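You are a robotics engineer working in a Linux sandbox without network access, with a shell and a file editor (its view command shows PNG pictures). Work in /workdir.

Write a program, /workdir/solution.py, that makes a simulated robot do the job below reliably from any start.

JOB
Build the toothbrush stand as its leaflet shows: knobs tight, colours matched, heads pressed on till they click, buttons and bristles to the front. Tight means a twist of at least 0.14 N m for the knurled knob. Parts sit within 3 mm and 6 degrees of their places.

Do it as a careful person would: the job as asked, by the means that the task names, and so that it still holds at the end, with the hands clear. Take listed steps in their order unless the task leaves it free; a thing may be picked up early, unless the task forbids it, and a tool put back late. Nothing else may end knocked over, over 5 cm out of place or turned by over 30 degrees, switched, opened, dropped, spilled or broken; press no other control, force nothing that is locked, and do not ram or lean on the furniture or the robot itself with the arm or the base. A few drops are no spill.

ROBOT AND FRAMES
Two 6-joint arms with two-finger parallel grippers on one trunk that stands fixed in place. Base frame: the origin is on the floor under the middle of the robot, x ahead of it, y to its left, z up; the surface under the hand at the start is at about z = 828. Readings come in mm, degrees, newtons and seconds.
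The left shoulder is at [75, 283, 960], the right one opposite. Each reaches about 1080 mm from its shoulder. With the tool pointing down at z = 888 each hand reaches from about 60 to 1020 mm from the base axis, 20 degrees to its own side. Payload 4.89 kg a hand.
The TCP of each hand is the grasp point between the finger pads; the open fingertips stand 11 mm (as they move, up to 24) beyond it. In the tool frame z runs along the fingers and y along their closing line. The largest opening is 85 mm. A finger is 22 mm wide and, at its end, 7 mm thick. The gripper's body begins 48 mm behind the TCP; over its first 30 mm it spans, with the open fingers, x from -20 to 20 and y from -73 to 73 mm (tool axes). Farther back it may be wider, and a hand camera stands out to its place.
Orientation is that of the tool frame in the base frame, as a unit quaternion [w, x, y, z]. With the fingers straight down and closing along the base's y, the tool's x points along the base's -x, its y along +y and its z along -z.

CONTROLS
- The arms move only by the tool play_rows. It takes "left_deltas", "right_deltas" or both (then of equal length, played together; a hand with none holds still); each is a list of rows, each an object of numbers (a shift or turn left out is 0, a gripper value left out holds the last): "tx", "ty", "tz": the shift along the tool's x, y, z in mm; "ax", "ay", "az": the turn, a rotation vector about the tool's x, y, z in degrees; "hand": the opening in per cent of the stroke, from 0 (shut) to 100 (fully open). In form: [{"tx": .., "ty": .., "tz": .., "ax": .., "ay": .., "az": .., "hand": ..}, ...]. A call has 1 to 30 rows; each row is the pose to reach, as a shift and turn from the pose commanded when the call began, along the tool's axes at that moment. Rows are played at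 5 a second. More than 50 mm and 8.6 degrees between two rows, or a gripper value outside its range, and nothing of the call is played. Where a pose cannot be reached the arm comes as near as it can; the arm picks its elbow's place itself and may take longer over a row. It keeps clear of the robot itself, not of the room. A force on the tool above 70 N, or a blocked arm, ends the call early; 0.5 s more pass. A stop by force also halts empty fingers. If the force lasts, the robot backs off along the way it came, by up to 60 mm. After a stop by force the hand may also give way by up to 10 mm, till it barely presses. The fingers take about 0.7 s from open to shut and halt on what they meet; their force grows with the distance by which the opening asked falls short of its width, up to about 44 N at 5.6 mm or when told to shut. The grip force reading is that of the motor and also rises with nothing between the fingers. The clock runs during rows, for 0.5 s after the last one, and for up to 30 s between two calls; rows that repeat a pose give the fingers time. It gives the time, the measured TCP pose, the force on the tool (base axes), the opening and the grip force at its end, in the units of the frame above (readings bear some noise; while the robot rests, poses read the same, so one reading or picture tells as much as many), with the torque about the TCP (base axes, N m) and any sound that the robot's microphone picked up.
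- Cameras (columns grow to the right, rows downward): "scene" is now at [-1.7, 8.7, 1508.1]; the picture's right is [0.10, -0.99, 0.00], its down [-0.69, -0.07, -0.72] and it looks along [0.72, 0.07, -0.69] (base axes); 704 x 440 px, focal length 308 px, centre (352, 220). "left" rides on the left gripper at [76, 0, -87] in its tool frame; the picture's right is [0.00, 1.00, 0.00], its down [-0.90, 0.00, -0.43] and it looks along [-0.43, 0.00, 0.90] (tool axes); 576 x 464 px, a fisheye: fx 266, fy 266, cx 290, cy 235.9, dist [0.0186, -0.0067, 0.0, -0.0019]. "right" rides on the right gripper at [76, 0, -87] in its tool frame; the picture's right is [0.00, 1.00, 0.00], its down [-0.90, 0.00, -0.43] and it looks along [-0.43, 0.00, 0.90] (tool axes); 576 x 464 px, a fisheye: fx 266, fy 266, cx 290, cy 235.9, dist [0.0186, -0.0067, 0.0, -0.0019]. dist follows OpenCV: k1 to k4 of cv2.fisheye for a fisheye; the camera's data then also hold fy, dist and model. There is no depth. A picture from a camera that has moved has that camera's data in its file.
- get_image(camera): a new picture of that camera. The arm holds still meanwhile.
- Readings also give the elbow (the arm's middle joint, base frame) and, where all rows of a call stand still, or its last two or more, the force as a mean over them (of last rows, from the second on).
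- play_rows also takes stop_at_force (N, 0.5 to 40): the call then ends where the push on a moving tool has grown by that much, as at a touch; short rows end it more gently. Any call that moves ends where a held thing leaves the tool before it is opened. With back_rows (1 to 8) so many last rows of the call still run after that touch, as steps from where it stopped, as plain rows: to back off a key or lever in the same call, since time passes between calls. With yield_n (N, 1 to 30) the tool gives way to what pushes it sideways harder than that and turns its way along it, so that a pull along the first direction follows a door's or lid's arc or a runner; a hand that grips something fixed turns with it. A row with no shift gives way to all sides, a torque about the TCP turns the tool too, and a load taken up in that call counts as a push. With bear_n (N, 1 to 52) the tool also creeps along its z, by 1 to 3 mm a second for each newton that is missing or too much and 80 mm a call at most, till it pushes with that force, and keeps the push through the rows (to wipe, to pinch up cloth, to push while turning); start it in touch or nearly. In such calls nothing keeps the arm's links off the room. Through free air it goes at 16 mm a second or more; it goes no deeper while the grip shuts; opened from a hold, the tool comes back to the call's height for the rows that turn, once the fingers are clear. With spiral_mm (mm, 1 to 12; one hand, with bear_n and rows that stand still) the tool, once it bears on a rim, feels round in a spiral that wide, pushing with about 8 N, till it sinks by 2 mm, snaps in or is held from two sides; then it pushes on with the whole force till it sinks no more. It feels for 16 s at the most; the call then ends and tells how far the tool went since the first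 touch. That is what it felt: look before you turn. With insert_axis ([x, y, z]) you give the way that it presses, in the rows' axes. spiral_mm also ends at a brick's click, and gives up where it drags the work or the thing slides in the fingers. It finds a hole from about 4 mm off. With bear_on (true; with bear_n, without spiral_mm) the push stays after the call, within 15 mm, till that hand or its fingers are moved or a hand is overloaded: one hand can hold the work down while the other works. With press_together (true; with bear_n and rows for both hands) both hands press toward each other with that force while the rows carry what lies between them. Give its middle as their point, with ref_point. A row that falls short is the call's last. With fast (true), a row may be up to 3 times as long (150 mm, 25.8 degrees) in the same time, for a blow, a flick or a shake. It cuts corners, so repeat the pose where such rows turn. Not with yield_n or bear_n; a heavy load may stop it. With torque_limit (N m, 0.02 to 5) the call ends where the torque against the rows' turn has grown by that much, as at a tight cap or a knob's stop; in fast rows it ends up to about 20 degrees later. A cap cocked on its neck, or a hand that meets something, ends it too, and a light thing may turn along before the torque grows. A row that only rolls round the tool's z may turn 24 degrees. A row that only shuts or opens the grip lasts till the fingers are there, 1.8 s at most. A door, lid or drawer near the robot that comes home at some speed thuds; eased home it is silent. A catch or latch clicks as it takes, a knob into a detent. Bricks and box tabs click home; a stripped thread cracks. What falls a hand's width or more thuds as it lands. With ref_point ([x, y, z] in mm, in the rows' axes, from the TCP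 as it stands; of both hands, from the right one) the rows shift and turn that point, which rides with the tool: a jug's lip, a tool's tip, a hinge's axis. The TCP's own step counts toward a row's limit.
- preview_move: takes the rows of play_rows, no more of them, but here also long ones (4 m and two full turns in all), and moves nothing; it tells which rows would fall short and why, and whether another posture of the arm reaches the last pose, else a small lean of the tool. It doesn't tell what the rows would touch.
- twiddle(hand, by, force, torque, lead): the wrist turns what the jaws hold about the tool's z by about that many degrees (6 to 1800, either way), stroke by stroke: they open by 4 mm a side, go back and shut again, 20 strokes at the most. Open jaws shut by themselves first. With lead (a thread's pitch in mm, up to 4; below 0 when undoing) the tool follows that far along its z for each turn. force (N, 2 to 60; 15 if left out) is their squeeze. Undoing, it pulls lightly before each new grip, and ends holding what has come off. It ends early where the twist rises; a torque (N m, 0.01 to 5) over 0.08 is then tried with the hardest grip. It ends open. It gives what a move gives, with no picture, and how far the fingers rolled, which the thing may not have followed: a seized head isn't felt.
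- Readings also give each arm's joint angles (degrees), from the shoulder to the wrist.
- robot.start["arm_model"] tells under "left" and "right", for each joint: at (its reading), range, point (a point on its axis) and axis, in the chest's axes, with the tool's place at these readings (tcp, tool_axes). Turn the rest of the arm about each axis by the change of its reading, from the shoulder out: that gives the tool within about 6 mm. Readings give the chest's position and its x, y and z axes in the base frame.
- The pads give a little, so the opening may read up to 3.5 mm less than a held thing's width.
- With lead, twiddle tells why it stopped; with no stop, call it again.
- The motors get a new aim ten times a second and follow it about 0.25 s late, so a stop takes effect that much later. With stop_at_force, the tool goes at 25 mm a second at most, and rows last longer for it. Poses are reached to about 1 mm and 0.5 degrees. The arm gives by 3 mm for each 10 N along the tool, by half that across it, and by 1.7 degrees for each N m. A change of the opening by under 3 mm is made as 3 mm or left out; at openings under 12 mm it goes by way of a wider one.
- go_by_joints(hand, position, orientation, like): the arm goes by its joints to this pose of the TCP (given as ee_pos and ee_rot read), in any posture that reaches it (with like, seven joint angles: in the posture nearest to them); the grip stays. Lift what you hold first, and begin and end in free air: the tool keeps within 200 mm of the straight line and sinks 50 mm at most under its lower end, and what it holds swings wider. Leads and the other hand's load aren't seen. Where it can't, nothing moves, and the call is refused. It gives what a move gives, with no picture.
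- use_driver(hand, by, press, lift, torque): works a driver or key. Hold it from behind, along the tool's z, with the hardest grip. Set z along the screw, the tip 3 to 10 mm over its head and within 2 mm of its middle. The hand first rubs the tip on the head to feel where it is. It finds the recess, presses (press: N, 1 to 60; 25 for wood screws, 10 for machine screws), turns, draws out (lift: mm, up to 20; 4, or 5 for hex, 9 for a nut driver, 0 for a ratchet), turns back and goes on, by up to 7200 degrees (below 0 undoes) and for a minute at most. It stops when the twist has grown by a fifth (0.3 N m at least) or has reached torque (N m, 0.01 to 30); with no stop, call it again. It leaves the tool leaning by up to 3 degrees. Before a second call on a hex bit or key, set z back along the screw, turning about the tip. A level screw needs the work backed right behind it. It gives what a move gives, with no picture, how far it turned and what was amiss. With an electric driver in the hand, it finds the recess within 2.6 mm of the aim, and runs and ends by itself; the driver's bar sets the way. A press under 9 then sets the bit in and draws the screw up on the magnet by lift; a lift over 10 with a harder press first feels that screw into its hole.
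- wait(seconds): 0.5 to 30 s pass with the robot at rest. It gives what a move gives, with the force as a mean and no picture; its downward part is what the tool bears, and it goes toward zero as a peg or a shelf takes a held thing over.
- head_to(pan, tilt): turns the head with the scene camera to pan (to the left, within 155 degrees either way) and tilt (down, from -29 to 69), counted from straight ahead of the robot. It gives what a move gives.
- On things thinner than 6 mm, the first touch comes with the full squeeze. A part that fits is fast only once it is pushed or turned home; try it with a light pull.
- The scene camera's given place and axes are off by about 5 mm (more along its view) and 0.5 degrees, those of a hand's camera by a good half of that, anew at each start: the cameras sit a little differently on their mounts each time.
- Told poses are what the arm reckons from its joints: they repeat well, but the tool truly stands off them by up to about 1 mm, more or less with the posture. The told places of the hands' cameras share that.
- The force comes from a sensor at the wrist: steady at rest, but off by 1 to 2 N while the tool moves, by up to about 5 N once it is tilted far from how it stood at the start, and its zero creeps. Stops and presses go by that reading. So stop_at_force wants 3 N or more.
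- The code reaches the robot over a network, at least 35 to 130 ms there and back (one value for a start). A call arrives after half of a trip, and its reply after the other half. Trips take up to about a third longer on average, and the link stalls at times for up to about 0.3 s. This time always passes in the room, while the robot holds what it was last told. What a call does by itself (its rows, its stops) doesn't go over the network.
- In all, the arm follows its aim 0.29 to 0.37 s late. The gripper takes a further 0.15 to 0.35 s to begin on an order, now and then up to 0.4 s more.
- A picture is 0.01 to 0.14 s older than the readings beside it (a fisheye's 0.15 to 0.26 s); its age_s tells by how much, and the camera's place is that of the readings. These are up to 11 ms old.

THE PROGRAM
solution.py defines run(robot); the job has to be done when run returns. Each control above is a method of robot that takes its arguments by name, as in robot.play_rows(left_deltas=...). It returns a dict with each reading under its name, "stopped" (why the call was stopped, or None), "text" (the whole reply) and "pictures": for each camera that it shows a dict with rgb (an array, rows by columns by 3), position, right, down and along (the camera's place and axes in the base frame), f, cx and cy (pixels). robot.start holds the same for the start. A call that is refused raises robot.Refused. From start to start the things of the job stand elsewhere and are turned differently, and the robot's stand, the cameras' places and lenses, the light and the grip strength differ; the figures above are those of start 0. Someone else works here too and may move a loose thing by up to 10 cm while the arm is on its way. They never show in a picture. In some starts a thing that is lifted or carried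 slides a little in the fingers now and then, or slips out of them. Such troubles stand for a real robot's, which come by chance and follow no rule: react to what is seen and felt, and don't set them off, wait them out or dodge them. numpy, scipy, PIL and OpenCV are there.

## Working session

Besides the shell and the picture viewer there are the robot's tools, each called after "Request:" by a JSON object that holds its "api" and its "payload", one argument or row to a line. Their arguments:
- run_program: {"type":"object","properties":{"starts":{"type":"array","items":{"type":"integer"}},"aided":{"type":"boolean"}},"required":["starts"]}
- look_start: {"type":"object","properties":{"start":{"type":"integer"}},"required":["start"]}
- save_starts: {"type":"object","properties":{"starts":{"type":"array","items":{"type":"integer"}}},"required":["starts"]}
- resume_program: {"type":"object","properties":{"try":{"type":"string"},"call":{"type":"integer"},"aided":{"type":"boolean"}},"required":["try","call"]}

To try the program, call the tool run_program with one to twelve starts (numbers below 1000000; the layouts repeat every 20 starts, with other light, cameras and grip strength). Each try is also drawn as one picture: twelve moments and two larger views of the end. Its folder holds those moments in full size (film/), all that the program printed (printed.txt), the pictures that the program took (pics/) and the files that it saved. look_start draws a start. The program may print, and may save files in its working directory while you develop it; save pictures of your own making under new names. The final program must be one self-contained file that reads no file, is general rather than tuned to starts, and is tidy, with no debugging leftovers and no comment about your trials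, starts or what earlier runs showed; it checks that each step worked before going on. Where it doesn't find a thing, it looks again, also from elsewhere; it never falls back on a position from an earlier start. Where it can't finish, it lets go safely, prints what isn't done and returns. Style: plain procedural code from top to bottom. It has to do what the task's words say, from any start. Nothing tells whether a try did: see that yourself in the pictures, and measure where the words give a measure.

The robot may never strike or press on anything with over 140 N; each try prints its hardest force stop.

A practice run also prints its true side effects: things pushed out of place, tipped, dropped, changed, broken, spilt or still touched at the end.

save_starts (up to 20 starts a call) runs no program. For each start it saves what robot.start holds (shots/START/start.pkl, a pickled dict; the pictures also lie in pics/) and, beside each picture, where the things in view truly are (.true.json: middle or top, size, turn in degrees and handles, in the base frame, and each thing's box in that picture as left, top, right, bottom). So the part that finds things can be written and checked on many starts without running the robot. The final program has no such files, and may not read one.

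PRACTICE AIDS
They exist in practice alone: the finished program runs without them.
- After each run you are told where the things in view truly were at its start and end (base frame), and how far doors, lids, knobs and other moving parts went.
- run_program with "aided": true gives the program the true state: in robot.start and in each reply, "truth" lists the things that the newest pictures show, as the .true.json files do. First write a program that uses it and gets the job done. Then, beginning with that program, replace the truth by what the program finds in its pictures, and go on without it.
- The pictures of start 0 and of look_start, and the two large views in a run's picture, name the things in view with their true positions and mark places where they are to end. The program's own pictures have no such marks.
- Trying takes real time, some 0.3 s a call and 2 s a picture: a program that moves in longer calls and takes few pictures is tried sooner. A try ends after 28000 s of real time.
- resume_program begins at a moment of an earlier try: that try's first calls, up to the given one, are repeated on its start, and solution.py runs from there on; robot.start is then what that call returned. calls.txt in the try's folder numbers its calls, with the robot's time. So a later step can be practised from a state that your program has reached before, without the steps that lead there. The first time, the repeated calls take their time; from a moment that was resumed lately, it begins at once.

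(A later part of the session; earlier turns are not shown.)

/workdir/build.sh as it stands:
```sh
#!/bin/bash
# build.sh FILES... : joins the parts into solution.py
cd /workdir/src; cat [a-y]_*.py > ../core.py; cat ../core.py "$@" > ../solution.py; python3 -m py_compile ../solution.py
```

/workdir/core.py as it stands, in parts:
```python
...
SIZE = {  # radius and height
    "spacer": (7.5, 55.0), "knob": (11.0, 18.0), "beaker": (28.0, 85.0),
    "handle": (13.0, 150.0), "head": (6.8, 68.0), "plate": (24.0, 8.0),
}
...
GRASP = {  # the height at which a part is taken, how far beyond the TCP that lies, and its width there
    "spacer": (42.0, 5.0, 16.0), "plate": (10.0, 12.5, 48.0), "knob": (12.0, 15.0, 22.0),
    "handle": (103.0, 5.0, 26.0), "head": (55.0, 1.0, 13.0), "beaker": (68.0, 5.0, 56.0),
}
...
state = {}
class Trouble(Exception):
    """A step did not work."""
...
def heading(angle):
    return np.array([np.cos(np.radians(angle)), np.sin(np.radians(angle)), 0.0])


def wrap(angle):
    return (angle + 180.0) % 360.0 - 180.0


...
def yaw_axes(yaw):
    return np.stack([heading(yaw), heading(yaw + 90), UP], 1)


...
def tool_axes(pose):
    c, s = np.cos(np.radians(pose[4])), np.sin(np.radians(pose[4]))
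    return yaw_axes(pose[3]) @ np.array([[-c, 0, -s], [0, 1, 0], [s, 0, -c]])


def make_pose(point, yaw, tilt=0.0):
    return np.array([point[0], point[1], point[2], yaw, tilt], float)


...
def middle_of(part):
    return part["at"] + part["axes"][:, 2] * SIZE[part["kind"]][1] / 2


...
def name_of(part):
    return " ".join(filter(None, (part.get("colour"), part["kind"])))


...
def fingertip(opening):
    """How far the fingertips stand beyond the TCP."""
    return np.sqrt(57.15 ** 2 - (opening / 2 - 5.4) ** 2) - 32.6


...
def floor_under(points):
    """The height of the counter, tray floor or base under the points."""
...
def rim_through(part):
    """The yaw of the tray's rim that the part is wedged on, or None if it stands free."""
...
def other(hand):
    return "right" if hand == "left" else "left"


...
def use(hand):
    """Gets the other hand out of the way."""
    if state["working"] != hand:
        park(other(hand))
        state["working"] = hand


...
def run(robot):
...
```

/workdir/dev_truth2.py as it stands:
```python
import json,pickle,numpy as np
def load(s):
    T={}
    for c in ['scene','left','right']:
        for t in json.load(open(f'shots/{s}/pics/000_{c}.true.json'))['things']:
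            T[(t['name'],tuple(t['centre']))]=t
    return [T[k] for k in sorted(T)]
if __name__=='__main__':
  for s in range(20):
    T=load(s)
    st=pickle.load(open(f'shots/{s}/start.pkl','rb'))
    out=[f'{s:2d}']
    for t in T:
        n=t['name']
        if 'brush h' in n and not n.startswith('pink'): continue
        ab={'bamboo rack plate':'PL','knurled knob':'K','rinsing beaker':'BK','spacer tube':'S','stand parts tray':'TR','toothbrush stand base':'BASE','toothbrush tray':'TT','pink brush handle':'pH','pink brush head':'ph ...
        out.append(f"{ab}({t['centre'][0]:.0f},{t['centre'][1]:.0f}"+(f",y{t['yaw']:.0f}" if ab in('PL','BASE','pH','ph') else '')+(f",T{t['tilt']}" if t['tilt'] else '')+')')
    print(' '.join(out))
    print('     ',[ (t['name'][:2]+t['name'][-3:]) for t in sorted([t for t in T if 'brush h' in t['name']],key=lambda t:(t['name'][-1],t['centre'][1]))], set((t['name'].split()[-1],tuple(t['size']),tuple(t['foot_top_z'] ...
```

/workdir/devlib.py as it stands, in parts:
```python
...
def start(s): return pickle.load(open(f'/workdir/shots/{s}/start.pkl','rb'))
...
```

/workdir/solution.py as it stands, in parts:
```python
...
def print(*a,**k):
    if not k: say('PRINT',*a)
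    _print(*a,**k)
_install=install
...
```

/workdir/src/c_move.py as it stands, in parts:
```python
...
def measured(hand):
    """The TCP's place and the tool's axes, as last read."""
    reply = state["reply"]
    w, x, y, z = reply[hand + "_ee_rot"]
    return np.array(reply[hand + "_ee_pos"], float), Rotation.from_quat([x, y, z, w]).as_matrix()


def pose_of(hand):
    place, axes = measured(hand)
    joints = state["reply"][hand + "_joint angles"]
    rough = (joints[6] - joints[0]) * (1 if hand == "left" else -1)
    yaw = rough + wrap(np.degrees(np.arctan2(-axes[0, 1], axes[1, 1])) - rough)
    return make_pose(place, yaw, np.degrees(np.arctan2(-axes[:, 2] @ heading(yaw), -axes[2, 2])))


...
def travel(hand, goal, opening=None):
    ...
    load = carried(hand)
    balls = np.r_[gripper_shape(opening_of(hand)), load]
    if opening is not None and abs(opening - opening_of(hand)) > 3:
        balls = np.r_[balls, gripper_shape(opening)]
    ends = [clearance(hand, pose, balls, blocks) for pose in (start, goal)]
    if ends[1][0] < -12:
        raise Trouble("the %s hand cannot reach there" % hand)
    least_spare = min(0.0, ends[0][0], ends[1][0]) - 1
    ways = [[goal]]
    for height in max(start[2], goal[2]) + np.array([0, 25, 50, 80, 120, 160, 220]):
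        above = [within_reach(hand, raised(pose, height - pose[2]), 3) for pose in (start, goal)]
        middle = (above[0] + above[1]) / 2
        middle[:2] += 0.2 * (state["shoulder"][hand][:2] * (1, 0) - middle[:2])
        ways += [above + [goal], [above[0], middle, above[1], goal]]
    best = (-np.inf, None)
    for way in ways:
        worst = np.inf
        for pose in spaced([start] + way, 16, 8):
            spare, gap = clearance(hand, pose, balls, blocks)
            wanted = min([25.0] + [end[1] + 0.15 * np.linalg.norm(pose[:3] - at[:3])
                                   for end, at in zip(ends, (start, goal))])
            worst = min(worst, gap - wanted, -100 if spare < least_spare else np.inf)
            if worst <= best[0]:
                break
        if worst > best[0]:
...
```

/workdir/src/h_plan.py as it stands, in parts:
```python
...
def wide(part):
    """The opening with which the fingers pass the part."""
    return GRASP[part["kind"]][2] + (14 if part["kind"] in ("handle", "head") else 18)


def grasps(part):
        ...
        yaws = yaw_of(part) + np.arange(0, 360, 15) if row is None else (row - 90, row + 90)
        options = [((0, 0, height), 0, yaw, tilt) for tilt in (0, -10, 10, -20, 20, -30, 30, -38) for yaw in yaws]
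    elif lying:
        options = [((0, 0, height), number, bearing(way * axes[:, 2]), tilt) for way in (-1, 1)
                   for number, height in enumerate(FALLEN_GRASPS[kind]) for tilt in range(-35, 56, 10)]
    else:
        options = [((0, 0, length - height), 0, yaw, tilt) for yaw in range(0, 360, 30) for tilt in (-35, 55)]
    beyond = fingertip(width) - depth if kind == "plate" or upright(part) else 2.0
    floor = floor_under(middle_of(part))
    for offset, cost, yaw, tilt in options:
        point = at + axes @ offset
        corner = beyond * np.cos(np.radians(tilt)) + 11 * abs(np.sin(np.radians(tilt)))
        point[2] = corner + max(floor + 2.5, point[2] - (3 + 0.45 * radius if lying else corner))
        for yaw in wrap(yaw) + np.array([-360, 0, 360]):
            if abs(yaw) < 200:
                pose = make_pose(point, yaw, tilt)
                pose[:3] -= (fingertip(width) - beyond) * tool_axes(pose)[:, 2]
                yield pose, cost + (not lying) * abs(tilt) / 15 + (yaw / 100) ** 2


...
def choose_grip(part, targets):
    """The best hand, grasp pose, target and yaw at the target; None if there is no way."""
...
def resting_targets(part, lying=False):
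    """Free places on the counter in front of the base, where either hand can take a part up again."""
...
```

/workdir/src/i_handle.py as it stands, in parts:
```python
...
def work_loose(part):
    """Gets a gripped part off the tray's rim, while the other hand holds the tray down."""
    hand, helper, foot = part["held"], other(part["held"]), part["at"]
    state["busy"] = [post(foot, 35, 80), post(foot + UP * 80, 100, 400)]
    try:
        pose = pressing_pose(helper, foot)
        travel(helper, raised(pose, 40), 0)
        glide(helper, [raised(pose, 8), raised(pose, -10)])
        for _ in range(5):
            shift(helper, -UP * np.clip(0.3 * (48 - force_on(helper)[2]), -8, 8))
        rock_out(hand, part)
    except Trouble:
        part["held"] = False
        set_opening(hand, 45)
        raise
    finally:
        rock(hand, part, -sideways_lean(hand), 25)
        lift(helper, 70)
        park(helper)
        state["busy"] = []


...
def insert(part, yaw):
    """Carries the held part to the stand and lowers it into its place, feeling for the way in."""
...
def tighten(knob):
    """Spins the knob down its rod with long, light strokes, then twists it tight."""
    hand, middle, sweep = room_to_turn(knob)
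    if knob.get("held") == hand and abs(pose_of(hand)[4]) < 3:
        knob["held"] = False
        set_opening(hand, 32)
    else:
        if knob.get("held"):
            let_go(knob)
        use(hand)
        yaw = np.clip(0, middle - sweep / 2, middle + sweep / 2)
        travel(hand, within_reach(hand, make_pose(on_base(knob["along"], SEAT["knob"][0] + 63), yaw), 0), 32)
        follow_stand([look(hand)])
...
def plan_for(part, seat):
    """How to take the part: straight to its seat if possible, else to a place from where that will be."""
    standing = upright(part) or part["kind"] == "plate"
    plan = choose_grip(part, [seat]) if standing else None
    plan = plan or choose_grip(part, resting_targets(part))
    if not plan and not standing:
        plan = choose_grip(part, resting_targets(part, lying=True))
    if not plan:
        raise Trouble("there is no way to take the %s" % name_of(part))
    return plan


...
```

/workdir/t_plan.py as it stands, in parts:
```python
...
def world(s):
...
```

View /workdir/v/a.png

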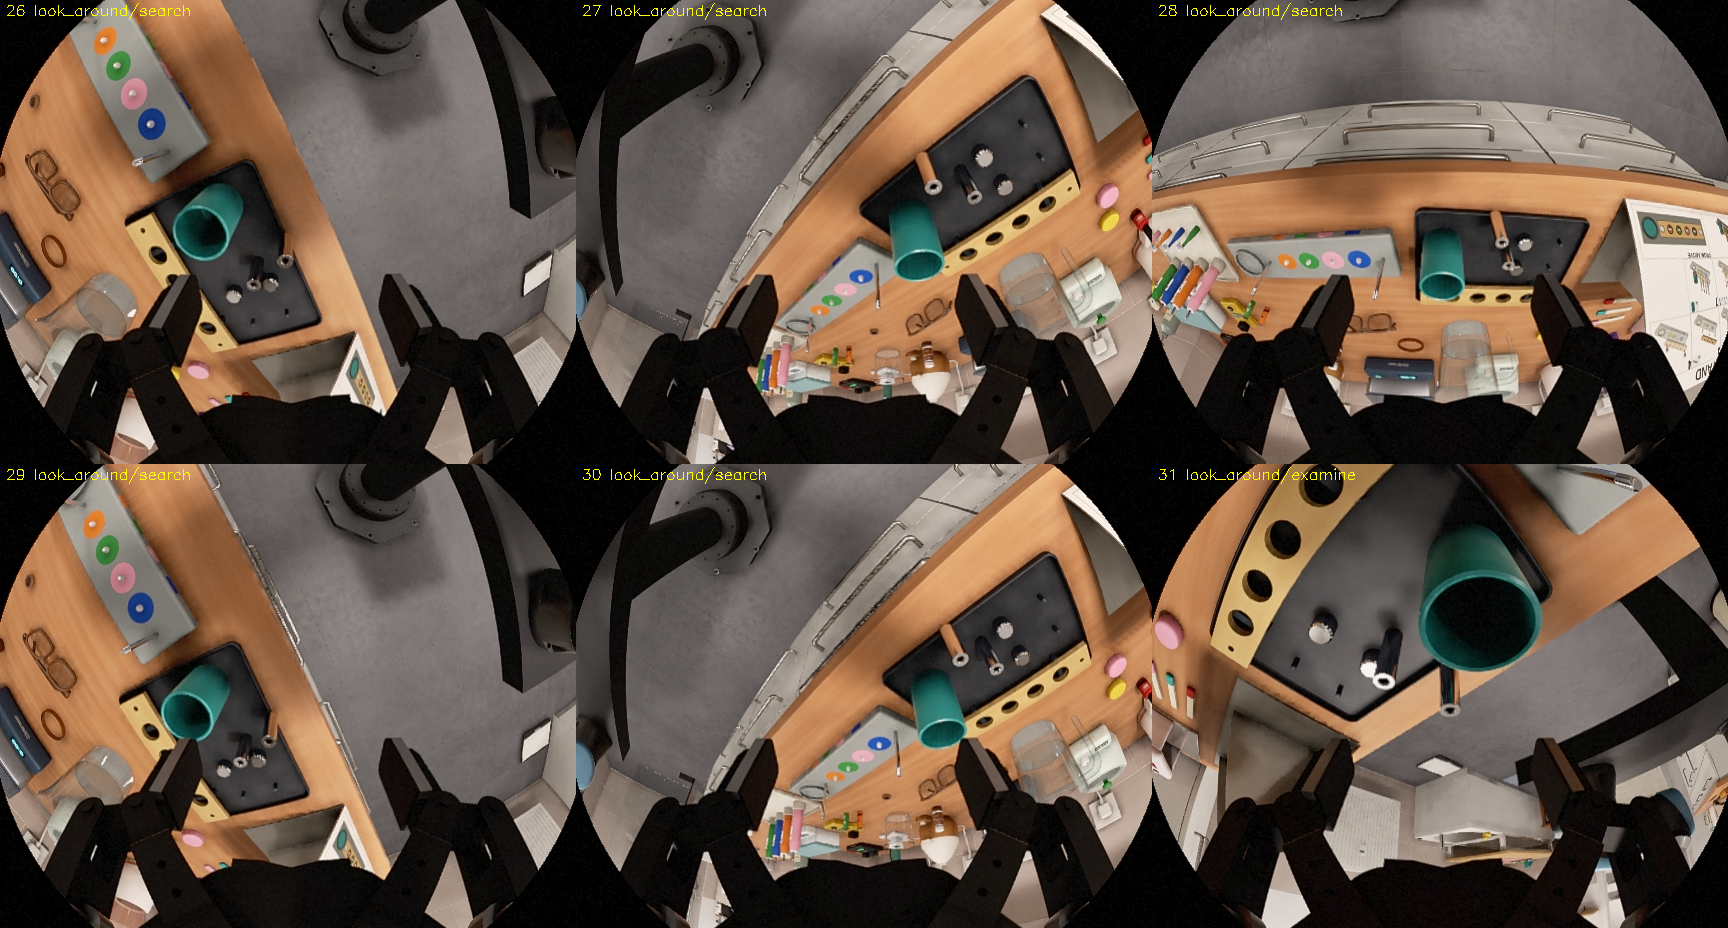

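```bash
cd /workdir && cat t_mock.py && cat t_base.py && cat t_lp.py && grep -v "  roll\|poise" runs/020_start53/out.txt | sed -n 110,122p | cut -c1-200
```

```text
"""Kinematic mock: exercises the control flow of solution.py (perception stubbed) to catch Python errors."""
import sys,os,numpy as np,copy,importlib.util
from scipy.spatial.transform import Rotation as R
from devlib import start
import t_plan, core
s=int(sys.argv[1]); P=float(sys.argv[2]); rng=np.random.default_rng(s)
t_plan.world(s); W=copy.deepcopy({k:core.state[k] for k in('base','parts','trays','holders')}); st=start(s)
spec=importlib.util.spec_from_file_location('sol','solution.py'); S=importlib.util.module_from_spec(spec)
os.makedirs('/tmp/mock',exist_ok=True); spec.loader.exec_module(S); S.OUT=open('/tmp/mock/out.txt','w'); os.chdir('/tmp/mock')
class Robot:
    class Refused(Exception): pass
    def __init__(s):
        s.start=st; s.r=dict(st); s.yaw={'left':0.,'right':0.}
    def out(s,stopped=None,text=''): s.r.update(stopped=stopped,text=text,time=s.r['time']+1); return dict(s.r)
    def play_rows(s,**k):
        h='left' if 'left_deltas' in k else 'right'; rows=k[h+'_deltas']; assert 1<=len(rows)<=30
        p,A=S.measured(h); prev=np.zeros(6); stopped=None
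        for row in rows:
            v=np.array([row.get(c,0) for c in('tx','ty','tz','ax','ay','az')]); d=v-prev
            assert np.linalg.norm(d[:3])<=50.01,d
            dr=np.degrees((R.from_rotvec(prev[3:],degrees=True).inv()*R.from_rotvec(v[3:],degrees=True)).magnitude())
            assert dr<=8.61 or (dr<=24.01 and not np.any(v[:5])),(dr,v); prev=v
            B=A@R.from_rotvec(v[3:],degrees=True).as_matrix(); s.yaw[h]+=S.wrap(np.degrees(np.arctan2(-B[0,1],B[1,1]))-s.yaw[h])
            if 'hand' in row:
                assert 0<=row['hand']<=100; o=row['hand']*.85; part=S.state['parts'][S.state.get('DEVPART') or 0]
                s.r[h+'_opening']=S.GRASP[part['kind']][2]-.4 if o<20.5 and (o==0 or part['kind']=='knob') else o
        x,y,z,w=R.from_matrix(B).as_quat(); s.r[h+'_ee_pos']=p+A@v[:3]; s.r[h+'_ee_rot']=[w,x,y,z]
        s.r[h+'_joint angles']=[0]*6+[s.yaw[h]*(1 if h=='left' else -1)]
        if len(S.carried(h)) and len(rows)>6 and 'stop_at_force' not in k and rng.random()<P: s.r[h+'_opening']=0; stopped='held thing left'
        return s.out(stopped,'heard: snap' if rng.random()<.3 else '')
    def twiddle(s,**k): return s.out(None,'rose to the torque asked for')
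    def wait(s,**k): return s.out()
    def get_image(s,camera): return dict(s.r,pictures=st['pictures'])
def survey():
    S.state.update(base=W['base'],trays=W['trays'],holders=W['holders']); S.use('left'); pool=list(W['parts'])
    for p in S.state['parts']:
        q=[q for q in pool if q['kind']==p['kind'] and q.get('colour')==p.get('colour')][0]; pool=[x for x in pool if x is not q]; p.update(q)
S.survey=survey
real=S.fit_outline
def fo(views,outline,at,axes,*a):
    real(views[:1],outline,at,axes,*a); ok=rng.random()>P; S.LAST[0]=at
    return at,axes,.8*ok,80*ok
S.fit_outline=fo
ru,rl=S.find_upright,S.find_lying
def fu(views,part,near,spread):
    ru(views[:1],dict(part),near,min(spread,25))
    if part.get('lost'):
        if 'at' not in part:
            if part.get('fallen') and part['kind']!='plate' and not part.get('was') : return False
            part.update(at=np.r_[part['last seen'][:2] if part['kind']!='plate' else (640,0),828.],axes=S.yaw_axes(-70)); part['was']=False
        return S.upright(part)
    return rng.random()>P
def fl(views,part,near,spread):
    rl(views[:1],dict(part,axes=np.eye(3)),near,25)
    if 'at' not in part: part.update(at=np.array([640,30,828+S.SIZE[part['kind']][0]]),axes=S.lying_axes(rng.uniform(0,360)),was=True)
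    return True
S.find_upright,S.find_lying=fu,fl
S.run(Robot())
import core as C, numpy as np, time
from devlib import start
from dev_truth2 import load as truth
def setup(st):
    C.state.clear(); C.state.update(reply=st,shapes={},table=828.,mount={h:np.zeros(6) for h in('left','right')},level={},holders=[],busy=[],
      shoulder={h:np.array(st['chest position'])+np.array(st['arm_model'][h]['point'][0]) for h in('left','right')})
if __name__=='__main__':
  for s in range(20):
    st=start(s); setup(st); b=[t for t in truth(s) if 'base' in t['name']][0]
    c=np.r_[b['centre'][:2],850.5]-36*C.heading(b['yaw']); out=[]
    for cam in('scene','left','right'):
        v=C.make_view(st['pictures'][cam]) if cam=='scene' else C.hand_view(cam,st['pictures'][cam])
        t=time.time(); r=C.spot_base(v)
        out.append('none' if r is None else f"{(r['at']-c)[:2].round()} {C.wrap(r['yaw']-b['yaw']):.0f} {''.join(x[0] for x in r['colours'])}")
    print(s,out,round(time.time()-t,2), [(C.pose_of(h).round(1)[3:], np.round(C.arm_shape(h,C.pose_of(h))[1][3,:3])) for h in('left',)] if s<2 else '')
import core as C, numpy as np, time, sys
from t_plan import world
rng=np.random.default_rng(1)
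for kind in ('spacer','knob','inv','handle','head','beaker'):
    res=[]
    for i in range(14):
        s=int(rng.integers(20)); world(s); k='knob' if kind=='inv' else kind; part=C.parts_of(k)[0]; part['along']={'spacer':-106,'knob':106,'beaker':159}.get(k,22.5)
        r,L=C.SIZE[k]
        while True:
            m=np.r_[rng.uniform(600,880),rng.uniform(-450,400),0]; m[2]=C.floor_under(m)+r
            ax=C.lying_axes(rng.uniform(0,360)) if kind!='inv' else np.diag([1.,-1,-1])
            if kind=='inv': m[2]+=L/2-r
            part.update(at=m-ax[:,2]*L/2,axes=ax)
            pts=part['at']+np.outer(np.linspace(0,1,8),ax[:,2])*L+C.UP*1
            if (C.distances(pts,C.obstacles([part]))).min()>min(r,L/2 if kind=='inv' else 99)-.5 or kind=='inv' and C.distances(m[None],C.obstacles([part])).min()>8.5: break
        out=[]; t=time.time()
        for step in range(4):
            seat=C.seat_target(part)
            try: h,pose,tg,yaw=C.plan_for(part,seat)
            except C.Trouble: out.append('FAIL@%d,%d'%tuple(m[:2])); break
            C.state['working']=h; g=C.grip_at(part,pose[:3],C.tool_axes(pose)); q=C.pose_for(g,tg[0],yaw,tg[3])
            if tg is seat: out.append('ok'); break
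            out.append(f"{h[0]}{pose[3]:.0f}/{pose[4]:.0f}>{yaw:.0f}/{q[4]:.0f}"+('L' if tg[3] else ''))
            part['at']=tg[0]-C.UP*(4 if tg[3] else 0); part['axes']=C.tool_axes(q)@g[1]
        res.append(','.join(out)+(f'({time.time()-t:.0f}s)' if time.time()-t>3 else ''))
    print(kind,' | '.join(res))
 475.1  stand True [735.1, 158.6, 850.1] -85.99 0.76(142) 0.76(142)
 481.3  inspect knob False False [-23.9, 22.8, 15.8] err [41.8, -41.3, 106.4] yaw -5.9 lean 0.4/0 z 0.0 0.00(0) v54
 491.7  find knob True [677.6, 118.5, 827.6] err [0.6, 1.5, -0.4] yaw -5.9 lean 0.0/0 0.70(39) v57
 512.3  find knob False [677.6, 118.5, 827.6] err [0.6, 1.5, -0.4] yaw -5.9 lean 0.0/0  v62
 512.3  lying knob False [677.6, 118.5, 827.6]  err [0.6, 1.5, -0.4] yaw -5.9 lean 0.0/0  v62
 512.3  examined False err [0.6, 1.5, -0.4] yaw -5.9 lean 0.0/0 [-0.0, -0.0, 1.0]
 525.1  find knob True [677.6, 119.2, 827.6] err [0.6, 2.2, -0.4] yaw -5.9 lean 0.0/0 0.81(60) v65
 545.5  find knob False [677.6, 119.2, 827.6] err [0.6, 2.2, -0.4] yaw -5.9 lean 0.0/0 0.09(8) v70
 545.5  lying knob False [677.6, 119.2, 827.6]  err [0.6, 2.2, -0.4] yaw -5.9 lean 0.0/0  v70
 545.5  examined False err [0.6, 2.2, -0.4] yaw -5.9 lean 0.0/0 [0.0, 0.0, 1.0]
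 558.2  find knob False 0.0  0.14(8) 0.30(17) 0.13(7) 0.16(9) 0.23(13) 0.09(5) v73
 558.2  lying knob True [705.1, 2.8, 861.1] [0.17, 0.98, 0.0] err [29.7, -105.3, 24.1] yaw -106.0 lean 90.0/0  v73
 579.6  find knob False [705.1, 2.8, 861.1] err [29.7, -105.3, 24.1] yaw -106.0 lean 90.0/0  v78
```

```bash
cd /workdir && grep -v "  roll\|poise" runs/020_start47/out.txt | grep -A14 "DROPPED" | cut -c1-200
```

```text
 230.4 DROPPED knob [668.2, 266.7, 963.3, 36.6, -0.0] F=[-0.7, 0.0, 0.0] op=0.0 [([619.0, 391.0, 841.0], -164.0, 0), ([668.0, 348.0, 841.0], 12.0, 0)]
 230.4   ! travel dev drop 
 230.4 PRINT Mishap: dev drop
 230.4 RECOVER [668.2, 266.7, 963.3, 36.6, -0.0] F=[-0.7, 0.0, 0.0] op=0.0
 246.7  find knob True [668.7, 347.6, 831.8] err [0.7, -0.4, -0.2] yaw -110.4 lean 0.0/0 0.73(41) v45
 268.9  find knob True [668.7, 347.4, 831.8] err [0.7, -0.6, -0.2] yaw -110.4 lean 0.0/0 0.59(54) v50
 268.9  examined True err [0.7, -0.6, -0.2] yaw -110.4 lean 0.0/0 [-0.0, 0.0, 1.0]
 268.9  plan ('left', [669.0, 347.0, 859.0, 7.0, 0.0], 0, [666.0, 169.0, 919.0], 0)
 279.8  took True [668.7, 347.8, 858.7, 6.7, 0.1] F=[-0.7, 0.5, -0.1] op=21.6
 285.0  stand True [656.3, 62.5, 850.3] -95.14 0.77(142)
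 285.0  grip [-0.0, -0.6, 26.3] err [-0.0, -1.2, 0.4] yaw -110.3 lean 0.1/0 0.89(17) v51
 288.0  down 4 N left 3.5 [665.6, 169.5, 945.7, 0.2, 0.1] F=[-0.3, 0.0, 0.7] op=21.6
 305.2 INSTALL knob 106.0 cpu 15
 305.2  plan ('left', [619.0, 390.0, 859.0, 0.0, 0.0], 0, [647.0, -43.0, 919.0], 0)
 308.6  find knob True [619.4, 390.1, 831.8] err [0.4, -0.9, -0.2] yaw 74.0 lean 0.0/0 1.00(19) v52
--
 360.7 DROPPED blue handle [637.4, -186.7, 1112.6, 29.5, -0.4] F=[-0.2, 0.0, -0.6] op=0.0 [([662.0, -224.0, 907.0], -103.0, 0)]
 360.7   ! travel dev drop 
 360.7 PRINT Mishap: dev drop
 360.7 RECOVER [637.4, -186.7, 1112.6, 29.5, -0.4] F=[-0.2, 0.0, -0.6] op=0.0
 376.8  find blue handle True [661.3, -223.8, 831.8] err [-0.7, 0.2, -0.2] yaw 12.5 lean 0.0/0 0.66(150) v57
 399.0  find blue handle True [661.3, -223.8, 831.8] err [-0.7, 0.2, -0.2] yaw 12.5 lean 0.0/0 0.62(237) v62
 399.0  examined True err [-0.7, 0.2, -0.2] yaw 1.6 lean 0.0/0 [0.0, 0.0, 1.0]
 399.0  plan ('right', [661.0, -224.0, 940.0, 4.0, 0.0], 10, [663.0, 130.0, 850.0], 0)
 411.2  took True [661.2, -224.1, 939.9, 3.4, -0.2] F=[-1.1, -0.9, 0.0] op=25.6
 419.3  stand True [656.5, 63.2, 850.3] -94.81 0.69(130)
 419.3  grip [-0.4, 0.1, 108.3] err [-0.2, -0.3, -0.7] yaw 1.4 lean 0.3/0 0.46(39) v63
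 425.9  down 4 N left 2.1 [661.2, 130.8, 957.7, 10.2, -0.3] F=[-0.9, -0.1, -0.4] op=25.6
 430.1  inspect blue handle True True [-0.0, 0.2, 0.0] err [0.1, 0.6, 0.3] yaw 1.2 lean 0.0/0 z -1.3 0.80(61) v64
 430.1 INSTALL pink handle -22.5 cpu 19
 430.1  plan ('right', [723.0, -199.0, 940.0, 61.0, 0.0], 55, [658.0, 86.0, 850.0], 0)
--
 650.2 DROPPED beaker [522.2, 92.4, 1021.5, 42.7, 0.1] F=[-0.2, 0.7, -1.5] op=0.0 [([445.0, 235.0, 28.0], 46.0, 90)]
 650.2   ! travel dev drop 
 650.2 PRINT Mishap: dev drop
 650.2 RECOVER [522.2, 92.4, 1021.5, 42.7, 0.1] F=[-0.2, 0.7, -1.5] op=0.0
 666.6  find beaker False 0.0   v89
 666.6  lying beaker False 0.0    v89
 678.0  find beaker False 0.0   v92
 678.0  lying beaker False 0.0    v92
 692.4  find beaker False 0.0   v95
 692.4  lying beaker False 0.0    v95
 705.0  find beaker False 0.0   v98
 705.0  lying beaker False 0.0    v98
 716.6  find beaker False 0.0   v101
 716.6  lying beaker False 0.0    v101
 730.0  find beaker False 0.0   v104
```

```bash
cd /workdir && grep -v "  roll\|poise" runs/020_start53/out.txt | sed -n 122,150p | cut -c1-200; python3 t_n.py 020_start53 57 58 59 60 61 62
```

```text
 579.6  find knob False [705.1, 2.8, 861.1] err [29.7, -105.3, 24.1] yaw -106.0 lean 90.0/0  v78
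 579.6  lying knob False [705.1, 2.8, 861.1]  err [29.7, -105.3, 24.1] yaw -106.0 lean 90.0/0  v78
 579.6  examined False err [29.7, -105.3, 24.1] yaw -106.0 lean 90.0/0 [0.17, 0.98, 0.0]
 596.4  find knob False 0.0  0.34(19) 0.40(22) 0.09(5) 0.33(19) 0.14(8) 0.26(15) v81
 596.4  lying knob True [718.2, 3.9, 861.1] [0.5, 0.87, 0.0] err [45.7, -105.3, 24.1] yaw -126.0 lean 90.0/0  v81
 618.1  find knob False [718.2, 3.9, 861.1] err [45.7, -105.3, 24.1] yaw -126.0 lean 90.0/0  v86
 618.1  lying knob True [716.9, 9.8, 861.1] [0.64, 0.77, 0.0] err [45.7, -100.3, 24.1] yaw -136.0 lean 90.0/0  v86
 618.1  examined True err [45.7, -100.3, 24.1] yaw -136.0 lean 90.0/0 [-0.64, -0.77, -0.0]
 618.1  plan None
 618.1  plan None
 618.1 PRINT Mishap: there is no way to take the knob
 618.1 RECOVER [758.7, -24.4, 968.7, 135.2, -25.2] F=[-0.4, 0.7, 1.3] op=84.7
 628.0  stand True [734.5, 157.8, 850.1] -85.98 0.73(138) 0.73(138)
 634.2  inspect knob False False [-13.5, -28.5, -57.5] err [45.7, -100.3, 24.1] yaw -136.0 lean 90.0/0 z 0.0 0.00(0) v89
 649.6  find knob True [678.6, 118.4, 827.6] err [1.6, 1.4, -0.4] yaw -136.0 lean 0.0/0 0.20(12) 0.42(23) v92
 670.1  find knob False [678.6, 118.4, 827.6] err [1.6, 1.4, -0.4] yaw -136.0 lean 0.0/0  v97
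 670.1  lying knob False [678.6, 118.4, 827.6]  err [1.6, 1.4, -0.4] yaw -136.0 lean 0.0/0  v97
 670.1  examined False err [1.6, 1.4, -0.4] yaw -136.0 lean 0.0/0 [0.0, -0.0, 1.0]
 682.8  find knob True [677.8, 119.1, 827.6] err [0.8, 2.1, -0.4] yaw -136.0 lean 0.0/0 0.70(52) v100
 703.0  find knob False [677.8, 119.1, 827.6] err [0.8, 2.1, -0.4] yaw -136.0 lean 0.0/0  v105
 703.0  lying knob False [677.8, 119.1, 827.6]  err [0.8, 2.1, -0.4] yaw -136.0 lean 0.0/0  v105
 703.0  examined False err [0.8, 2.1, -0.4] yaw -136.0 lean 0.0/0 [0.0, 0.0, 1.0]
 715.8  find knob False 0.0  0.18(10) 0.20(11) 0.11(6) 0.18(10) 0.26(15) 0.14(8) v108
 715.8  lying knob False 0.0    v108
 731.5  find knob True [932.7, -196.0, 827.6] err [255.7, -313.0, -0.4] yaw -136.0 lean 0.0/0 0.55(31) v111
 753.6  find knob True [927.0, -165.1, 827.6] err [250.0, -282.1, -0.4] yaw -136.0 lean 0.0/0 0.35(26) 0.46(34) v116
 753.6  examined True err [250.0, -282.1, -0.4] yaw -136.0 lean 180.0/0 [0.0, 0.0, -1.0]
 753.6  plan None
 753.6  plan None
```

View /workdir/v/a.png

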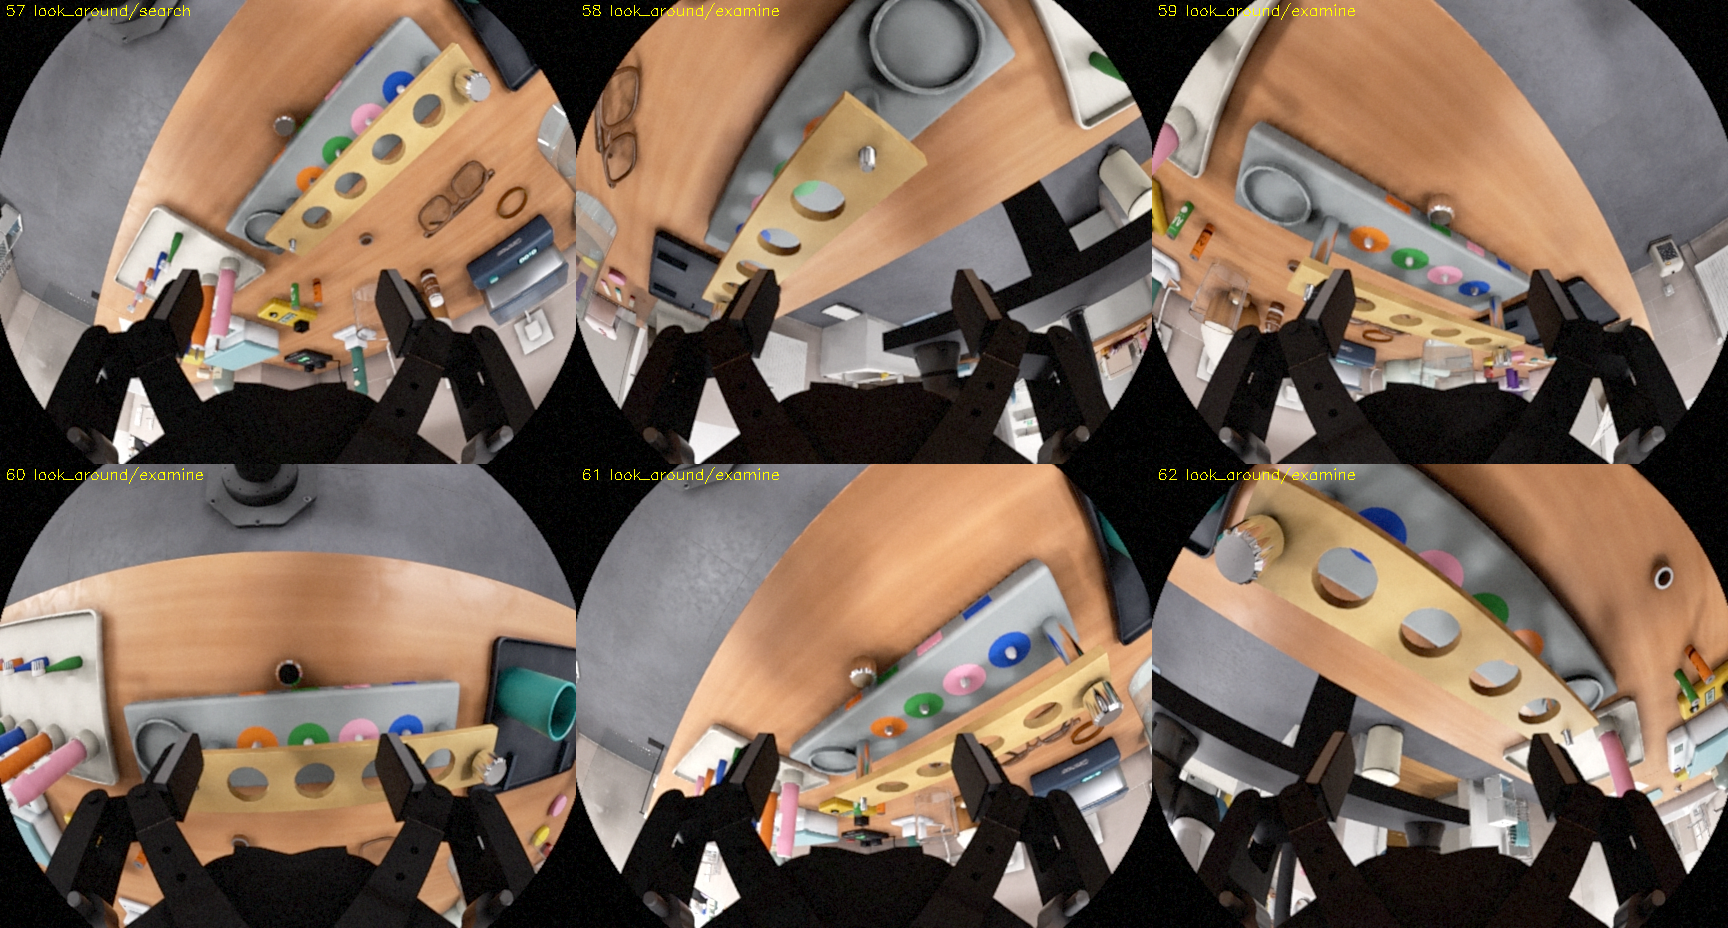

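```bash
cd /workdir && ls runs; grep -l "" runs/*/out.txt | wc -l; grep -H "Mishap\|thud" runs/*/out.txt | grep -v "020_\|01[789]_" | cut -c1-220 | head -50
```

```text
002_start1
003_start2
004_start0
005_start12
005_start17
005_start18
005_start2
005_start4
005_start8
006_start4
007_start12
007_start17
007_start18
007_start8
008_start0
009_start12
009_start17
009_start18
009_start8
010_start12
010_start17
010_start18
010_start8
011_start0
011_start12
011_start17
011_start4
012_start13
012_start18
012_start2
012_start5
013_start13
013_start18
013_start2
013_start5
014_start13
015_start13
016_start26
016_start29
016_start31
016_start34
017_start33
018_start33
019_start33
020_start40
020_start47
020_start50
020_start53
25
runs/009_start12/out.txt:     ['heard: thud', 'stopped in row 14 (right hand): the held thing left the tool; the commanded pose is now the measured one']
runs/010_start12/out.txt:     ['heard: thud']
runs/010_start12/out.txt:     ['heard: thud']
runs/010_start17/out.txt:     ['heard: thud']
runs/010_start17/out.txt:     ['heard: thud']
runs/013_start13/out.txt:  98.8     > play_rows ['heard: thud']
runs/013_start13/out.txt: 104.6 PRINT Mishap: the left hand was stopped: stopped in row 9 (left hand): the force on the tool passed its limit at 71 N (the readings are from after the stop); the commanded pose is now the 
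runs/013_start13/out.txt: 110.2 PRINT Mishap: the left hand was stopped: stopped in row 11 (left hand): the held thing left the tool; the commanded pose is now the measured one
runs/013_start18/out.txt: 768.2 PRINT Mishap: the beaker is not seen to be home
runs/013_start2/out.txt: 170.1 PRINT Mishap: the knob is not where it was
runs/013_start2/out.txt: 213.8 PRINT Mishap: the left hand was stopped: stopped in row 7 (left hand): the force on the tool changed by as much as was asked; the commanded pose now lies on the row's line, as far along as 
runs/013_start2/out.txt: 257.9 PRINT Mishap: the left hand was stopped: stopped in row 7 (left hand): the force on the tool changed by as much as was asked; the commanded pose now lies on the row's line, as far along as 
runs/013_start2/out.txt: 302.1 PRINT Mishap: the left hand was stopped: stopped in row 6 (left hand): the force on the tool changed by as much as was asked; the commanded pose now lies on the row's line, as far along as 
runs/013_start2/out.txt: 346.4 PRINT Mishap: the left hand was stopped: stopped in row 7 (left hand): the force on the tool changed by as much as was asked; the commanded pose now lies on the row's line, as far along as 
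runs/013_start2/out.txt: 390.2 PRINT Mishap: the left hand was stopped: stopped in row 6 (left hand): the force on the tool changed by as much as was asked; the commanded pose now lies on the row's line, as far along as 
runs/013_start2/out.txt: 434.0 PRINT Mishap: the left hand was stopped: stopped in row 7 (left hand): the force on the tool changed by as much as was asked; the commanded pose now lies on the row's line, as far along as 
runs/013_start2/out.txt: 477.7 PRINT Mishap: the left hand was stopped: stopped in row 6 (left hand): the force on the tool changed by as much as was asked; the commanded pose now lies on the row's line, as far along as 
runs/013_start2/out.txt: 521.6 PRINT Mishap: the left hand was stopped: stopped in row 7 (left hand): the force on the tool changed by as much as was asked; the commanded pose now lies on the row's line, as far along as 
runs/013_start2/out.txt: 565.8 PRINT Mishap: the left hand was stopped: stopped in row 6 (left hand): the force on the tool changed by as much as was asked; the commanded pose now lies on the row's line, as far along as 
runs/013_start2/out.txt: 609.4 PRINT Mishap: the left hand was stopped: stopped in row 7 (left hand): the force on the tool changed by as much as was asked; the commanded pose now lies on the row's line, as far along as 
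runs/013_start2/out.txt: 653.1 PRINT Mishap: the left hand was stopped: stopped in row 7 (left hand): the force on the tool changed by as much as was asked; the commanded pose now lies on the row's line, as far along as 
runs/013_start5/out.txt: 426.2 PRINT Mishap: the knob is not seen to be home
runs/013_start5/out.txt: 588.6 PRINT Mishap: the orange head is not where it was
```

```bash
cd /workdir && cp -r src old/src7 && python3 - <<'E'
import re
def sub(f,a,b):
    s=open(f).read(); assert s.count(a)==1,(f,a,s.count(a)); open(f,'w').write(s.replace(a,b))
# planner
sub('src/h_plan.py','''    return GRASP[part["kind"]][2] + (14 if part["kind"] in ("handle", "head") else 18)
''','''    usual = 14 if part["kind"] in ("handle", "head") else 18
    return GRASP[part["kind"]][2] + (9 if part.get("cramped") else usual)
''')
sub('src/h_plan.py','''        for yaw in wrap(yaw) + np.array([-360, 0, 360]):
            if abs(yaw) < 200:
                pose = make_pose(point, yaw, tilt)
                pose[:3] -= (fingertip(width) - beyond) * tool_axes(pose)[:, 2]
                yield pose, cost + (not lying) * abs(tilt) / 15 + (yaw / 100) ** 2
''','''        for yaw, aside in itertools.product(wrap(yaw) + np.array([-360, 0, 360]), asides):
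            if abs(yaw) < 200:
                pose = make_pose(point + aside * heading(yaw), yaw, tilt)
                pose[:3] -= (fingertip(width) - beyond) * tool_axes(pose)[:, 2]
                yield pose, cost + (not lying) * abs(tilt) / 15 + (yaw / 100) ** 2 + abs(aside) / 5
''')
sub('src/h_plan.py','''    floor = floor_under(middle_of(part))
    for offset''','''    floor = floor_under(middle_of(part))
    asides = (0, -5, 5) if part.get("cramped") else (0,)  # how far off the pads' middle the part may be
    for offset''')
sub('src/i_handle.py','''    plan = choose_grip(part, [seat]) if standing else None
    plan = plan or choose_grip(part, resting_targets(part))
    if not plan and not standing:
        plan = choose_grip(part, resting_targets(part, lying=True))
    if not plan:
        raise Trouble("there is no way to take the %s" % name_of(part))
    return plan
''','''    choices = [resting_targets(part)]
    if not standing:
        choices.append(resting_targets(part, lying=True))
    elif rim_through(part) is None:
        choices.insert(0, [seat])
    for cramped, targets in itertools.product((False, True), choices):
        part["cramped"] = cramped
        plan = choose_grip(part, targets)
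        if plan:
            return plan
    part.setdefault("missed", []).append(middle_of(part))
    raise Trouble("there is no way to take the %s" % name_of(part))
''')
sub('src/i_handle.py','''    hand, helper, foot = part["held"], other(part["held"]), part["at"]
''','''    hand, helper, foot = part["held"], other(part["held"]), part["at"]
    part["fallen"] = True
''')
sub('src/i_handle.py','''    if knob.get("held") == hand and abs(pose_of(hand)[4]) < 3:
''','''    if knob.get("held") == hand and abs(pose_of(hand)[4]) < 3 and abs(knob["grip"][0][0]) < 3:
''')
# carrying
sub('src/c_move.py','''    ways = [[goal]]
''','''    ways, detours = [[goal]], []
''')
sub('src/c_move.py','''        ways += [above + [goal], [above[0], middle, above[1], goal]]
    best = (-np.inf, None)
    for way in ways:
''','''        ways.append(above + [goal])
        (detours if len(load) else ways).append([above[0], middle, above[1], goal])  # it may leave the counter
    best = (-np.inf, None)
    for way in ways + detours:
''')
E
cat > t_rand.py <<'E'
"""Kinematic mock on randomly changed layouts: how often planning or travel gives up."""
import sys,os,numpy as np,copy,time
from scipy.spatial.transform import Rotation as R
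from devlib import start
import t_plan, core as S
LOG=[]
class Robot:
    class Refused(Exception): pass
    def __init__(s,st): s.start=st; s.r=dict(st); s.yaw={'left':0.,'right':0.}; s.minx=9e9; s.maxz=0
    def out(s,stopped=None,text=''): s.r.update(stopped=stopped,text=text,time=s.r['time']+1); return dict(s.r)
    def play_rows(s,**k):
        h='left' if 'left_deltas' in k else 'right'; p,A=S.measured(h)
        for row in k[h+'_deltas']:
            v=np.array([row.get(c,0) for c in('tx','ty','tz','ax','ay','az')])
            B=A@R.from_rotvec(v[3:],degrees=True).as_matrix(); s.yaw[h]+=S.wrap(np.degrees(np.arctan2(-B[0,1],B[1,1]))-s.yaw[h])
            if 'hand' in row:
                o=row['hand']*.85; part=CUR[0]
                s.r[h+'_opening']=S.GRASP[part['kind']][2]-.4 if o<20.5 and (o==0 or part['kind']=='knob') else o
            if any(q.get('held')==h for q in S.state['parts']): s.minx=min(s.minx,(p+A@v[:3])[0]-S.state['trays']['left']['at'][0])
        x,y,z,w=R.from_matrix(B).as_quat(); s.r[h+'_ee_pos']=p+A@v[:3]; s.r[h+'_ee_rot']=[w,x,y,z]
        s.r[h+'_joint angles']=[0]*6+[s.yaw[h]*(1 if h=='left' else -1)]
        return s.out(None,'heard: snap')
    def twiddle(s,**k): return s.out(None,'rose to the torque asked for')
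    def wait(s,**k): return s.out()
CUR=[None]; _install=S.install
def install(p,a): CUR[0]=p; _install(p,a)
S.install=install; S.look=lambda h:None; S.fit_outline=lambda v,o,at,ax,*a:(at,ax,.8,80); S.spot_plate=lambda *a:[]; S.spot_base=lambda *a:None
def fu(v,p,*a,**k): return True
S.find_upright=fu
def search(p): p['lost']=p['fallen']=False; return True
S.search=search; S.work_loose=lambda p:None
S.print=lambda *a:LOG.append(' '.join(map(str,a)))
_cg=S.choose_grip
def cg(p,t):
    t0=time.time(); r=_cg(p,t)
    if r and p.get('cramped'): LOG.append(f"cramped {p['kind']} {np.round(r[1][3:])}")
    if r and len(t)>1: LOG.append(f"rest {p['kind']}")
    if time.time()-t0>4: LOG.append(f"slow {time.time()-t0:.0f}")
    return r
S.choose_grip=cg
def make(n):
    rng=np.random.default_rng(n); s=n%20; t_plan.world(s); W=copy.deepcopy({k:S.state[k] for k in('base','parts','trays','holders')})
    tr=W['trays']['left']; tr['room']=rng.choice([136,138,148,160,180]); A=S.yaw_axes(tr['yaw']); info=[]
    if n>=20:
        for kind,lo,hi in (('beaker',(30,-68),(98,0)),('spacer',(-125,-92),(60,20))):
            for p in [p for p in W['parts'] if p['kind']==kind]:
                while True:
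                    q=rng.uniform(lo,hi)
                    if kind=='spacer' and rng.random()<.6: q[0]=rng.uniform(-122,-95)
                    at=tr['at']+A@np.r_[q,4]
                    if all(np.linalg.norm((at-o['at'])[:2])>S.SIZE[kind][0]+S.SIZE[o['kind']][0]+6 for o in W['parts'] if o is not p and o['kind']!='plate'): break
                p['at']=at; info.append(np.round(q).astype(int).tolist())
    return s,W,info
def one(n):
    s,W,info=make(n); LOG.clear()
    def survey():
        S.state.update(base=W['base'],trays=W['trays'],holders=W['holders']); S.use('left'); pool=list(W['parts'])
        for p in S.state['parts']:
            q=[q for q in pool if q['kind']==p['kind'] and q.get('colour')==p.get('colour')][0]; pool=[x for x in pool if x is not q]; p.update(q)
    S.survey=survey; r=Robot(start(s)); S.run(r)
    out=[]
    for l in LOG:
        if l not in out and l!='The stand is built.': out.append(l[:70])
    return f"{n} room {W['trays']['left']['room']} {info} minx {r.minx:.0f} {out}"
if __name__=='__main__':
    import multiprocessing as M
    with M.Pool(os.cpu_count()) as P:
        for l in P.imap(one,range(int(sys.argv[1]),int(sys.argv[2]))): print(l,flush=True)
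E
./build.sh dev.txt; nproc; time OMP_NUM_THREADS=1 python3 t_rand.py 0 20
```

```text
2
0 room 180 [] minx -147 []
1 room 148 [] minx -90 []
2 room 180 [] minx -167 []
3 room 180 [] minx -90 []
4 room 160 [] minx -86 []
5 room 160 [] minx -59 []
6 room 148 [] minx -88 []
7 room 180 [] minx -113 []
8 room 160 [] minx -156 []
9 room 148 [] minx -105 []
10 room 160 [] minx -86 []
11 room 136 [] minx -82 []
12 room 160 [] minx -100 []
13 room 180 [] minx -130 ['rest spacer']
14 room 136 [] minx -90 []
15 room 180 [] minx -83 []
16 room 148 [] minx -116 []
17 room 160 [] minx -87 []
18 room 180 [] minx -71 ['rest head']
19 room 148 [] minx -125 []
real	0m59.627s
user	1m53.325s
sys	0m0.200s
```

```bash
cd /workdir && time OMP_NUM_THREADS=1 python3 t_rand.py 20 160 > v/rand.txt; grep -v '\[\]$' v/rand.txt | cut -c1-330; awk '{for(i=1;i<=NF;i++) if($i=="minx" && $(i+1)<-140) printf "%s:%s ",$1,$(i+1)}' v/rand.txt
```

```text
Still running in the background as job /tmp/bash_jobs.1000/4420e70fc690 (pid 7130).
```

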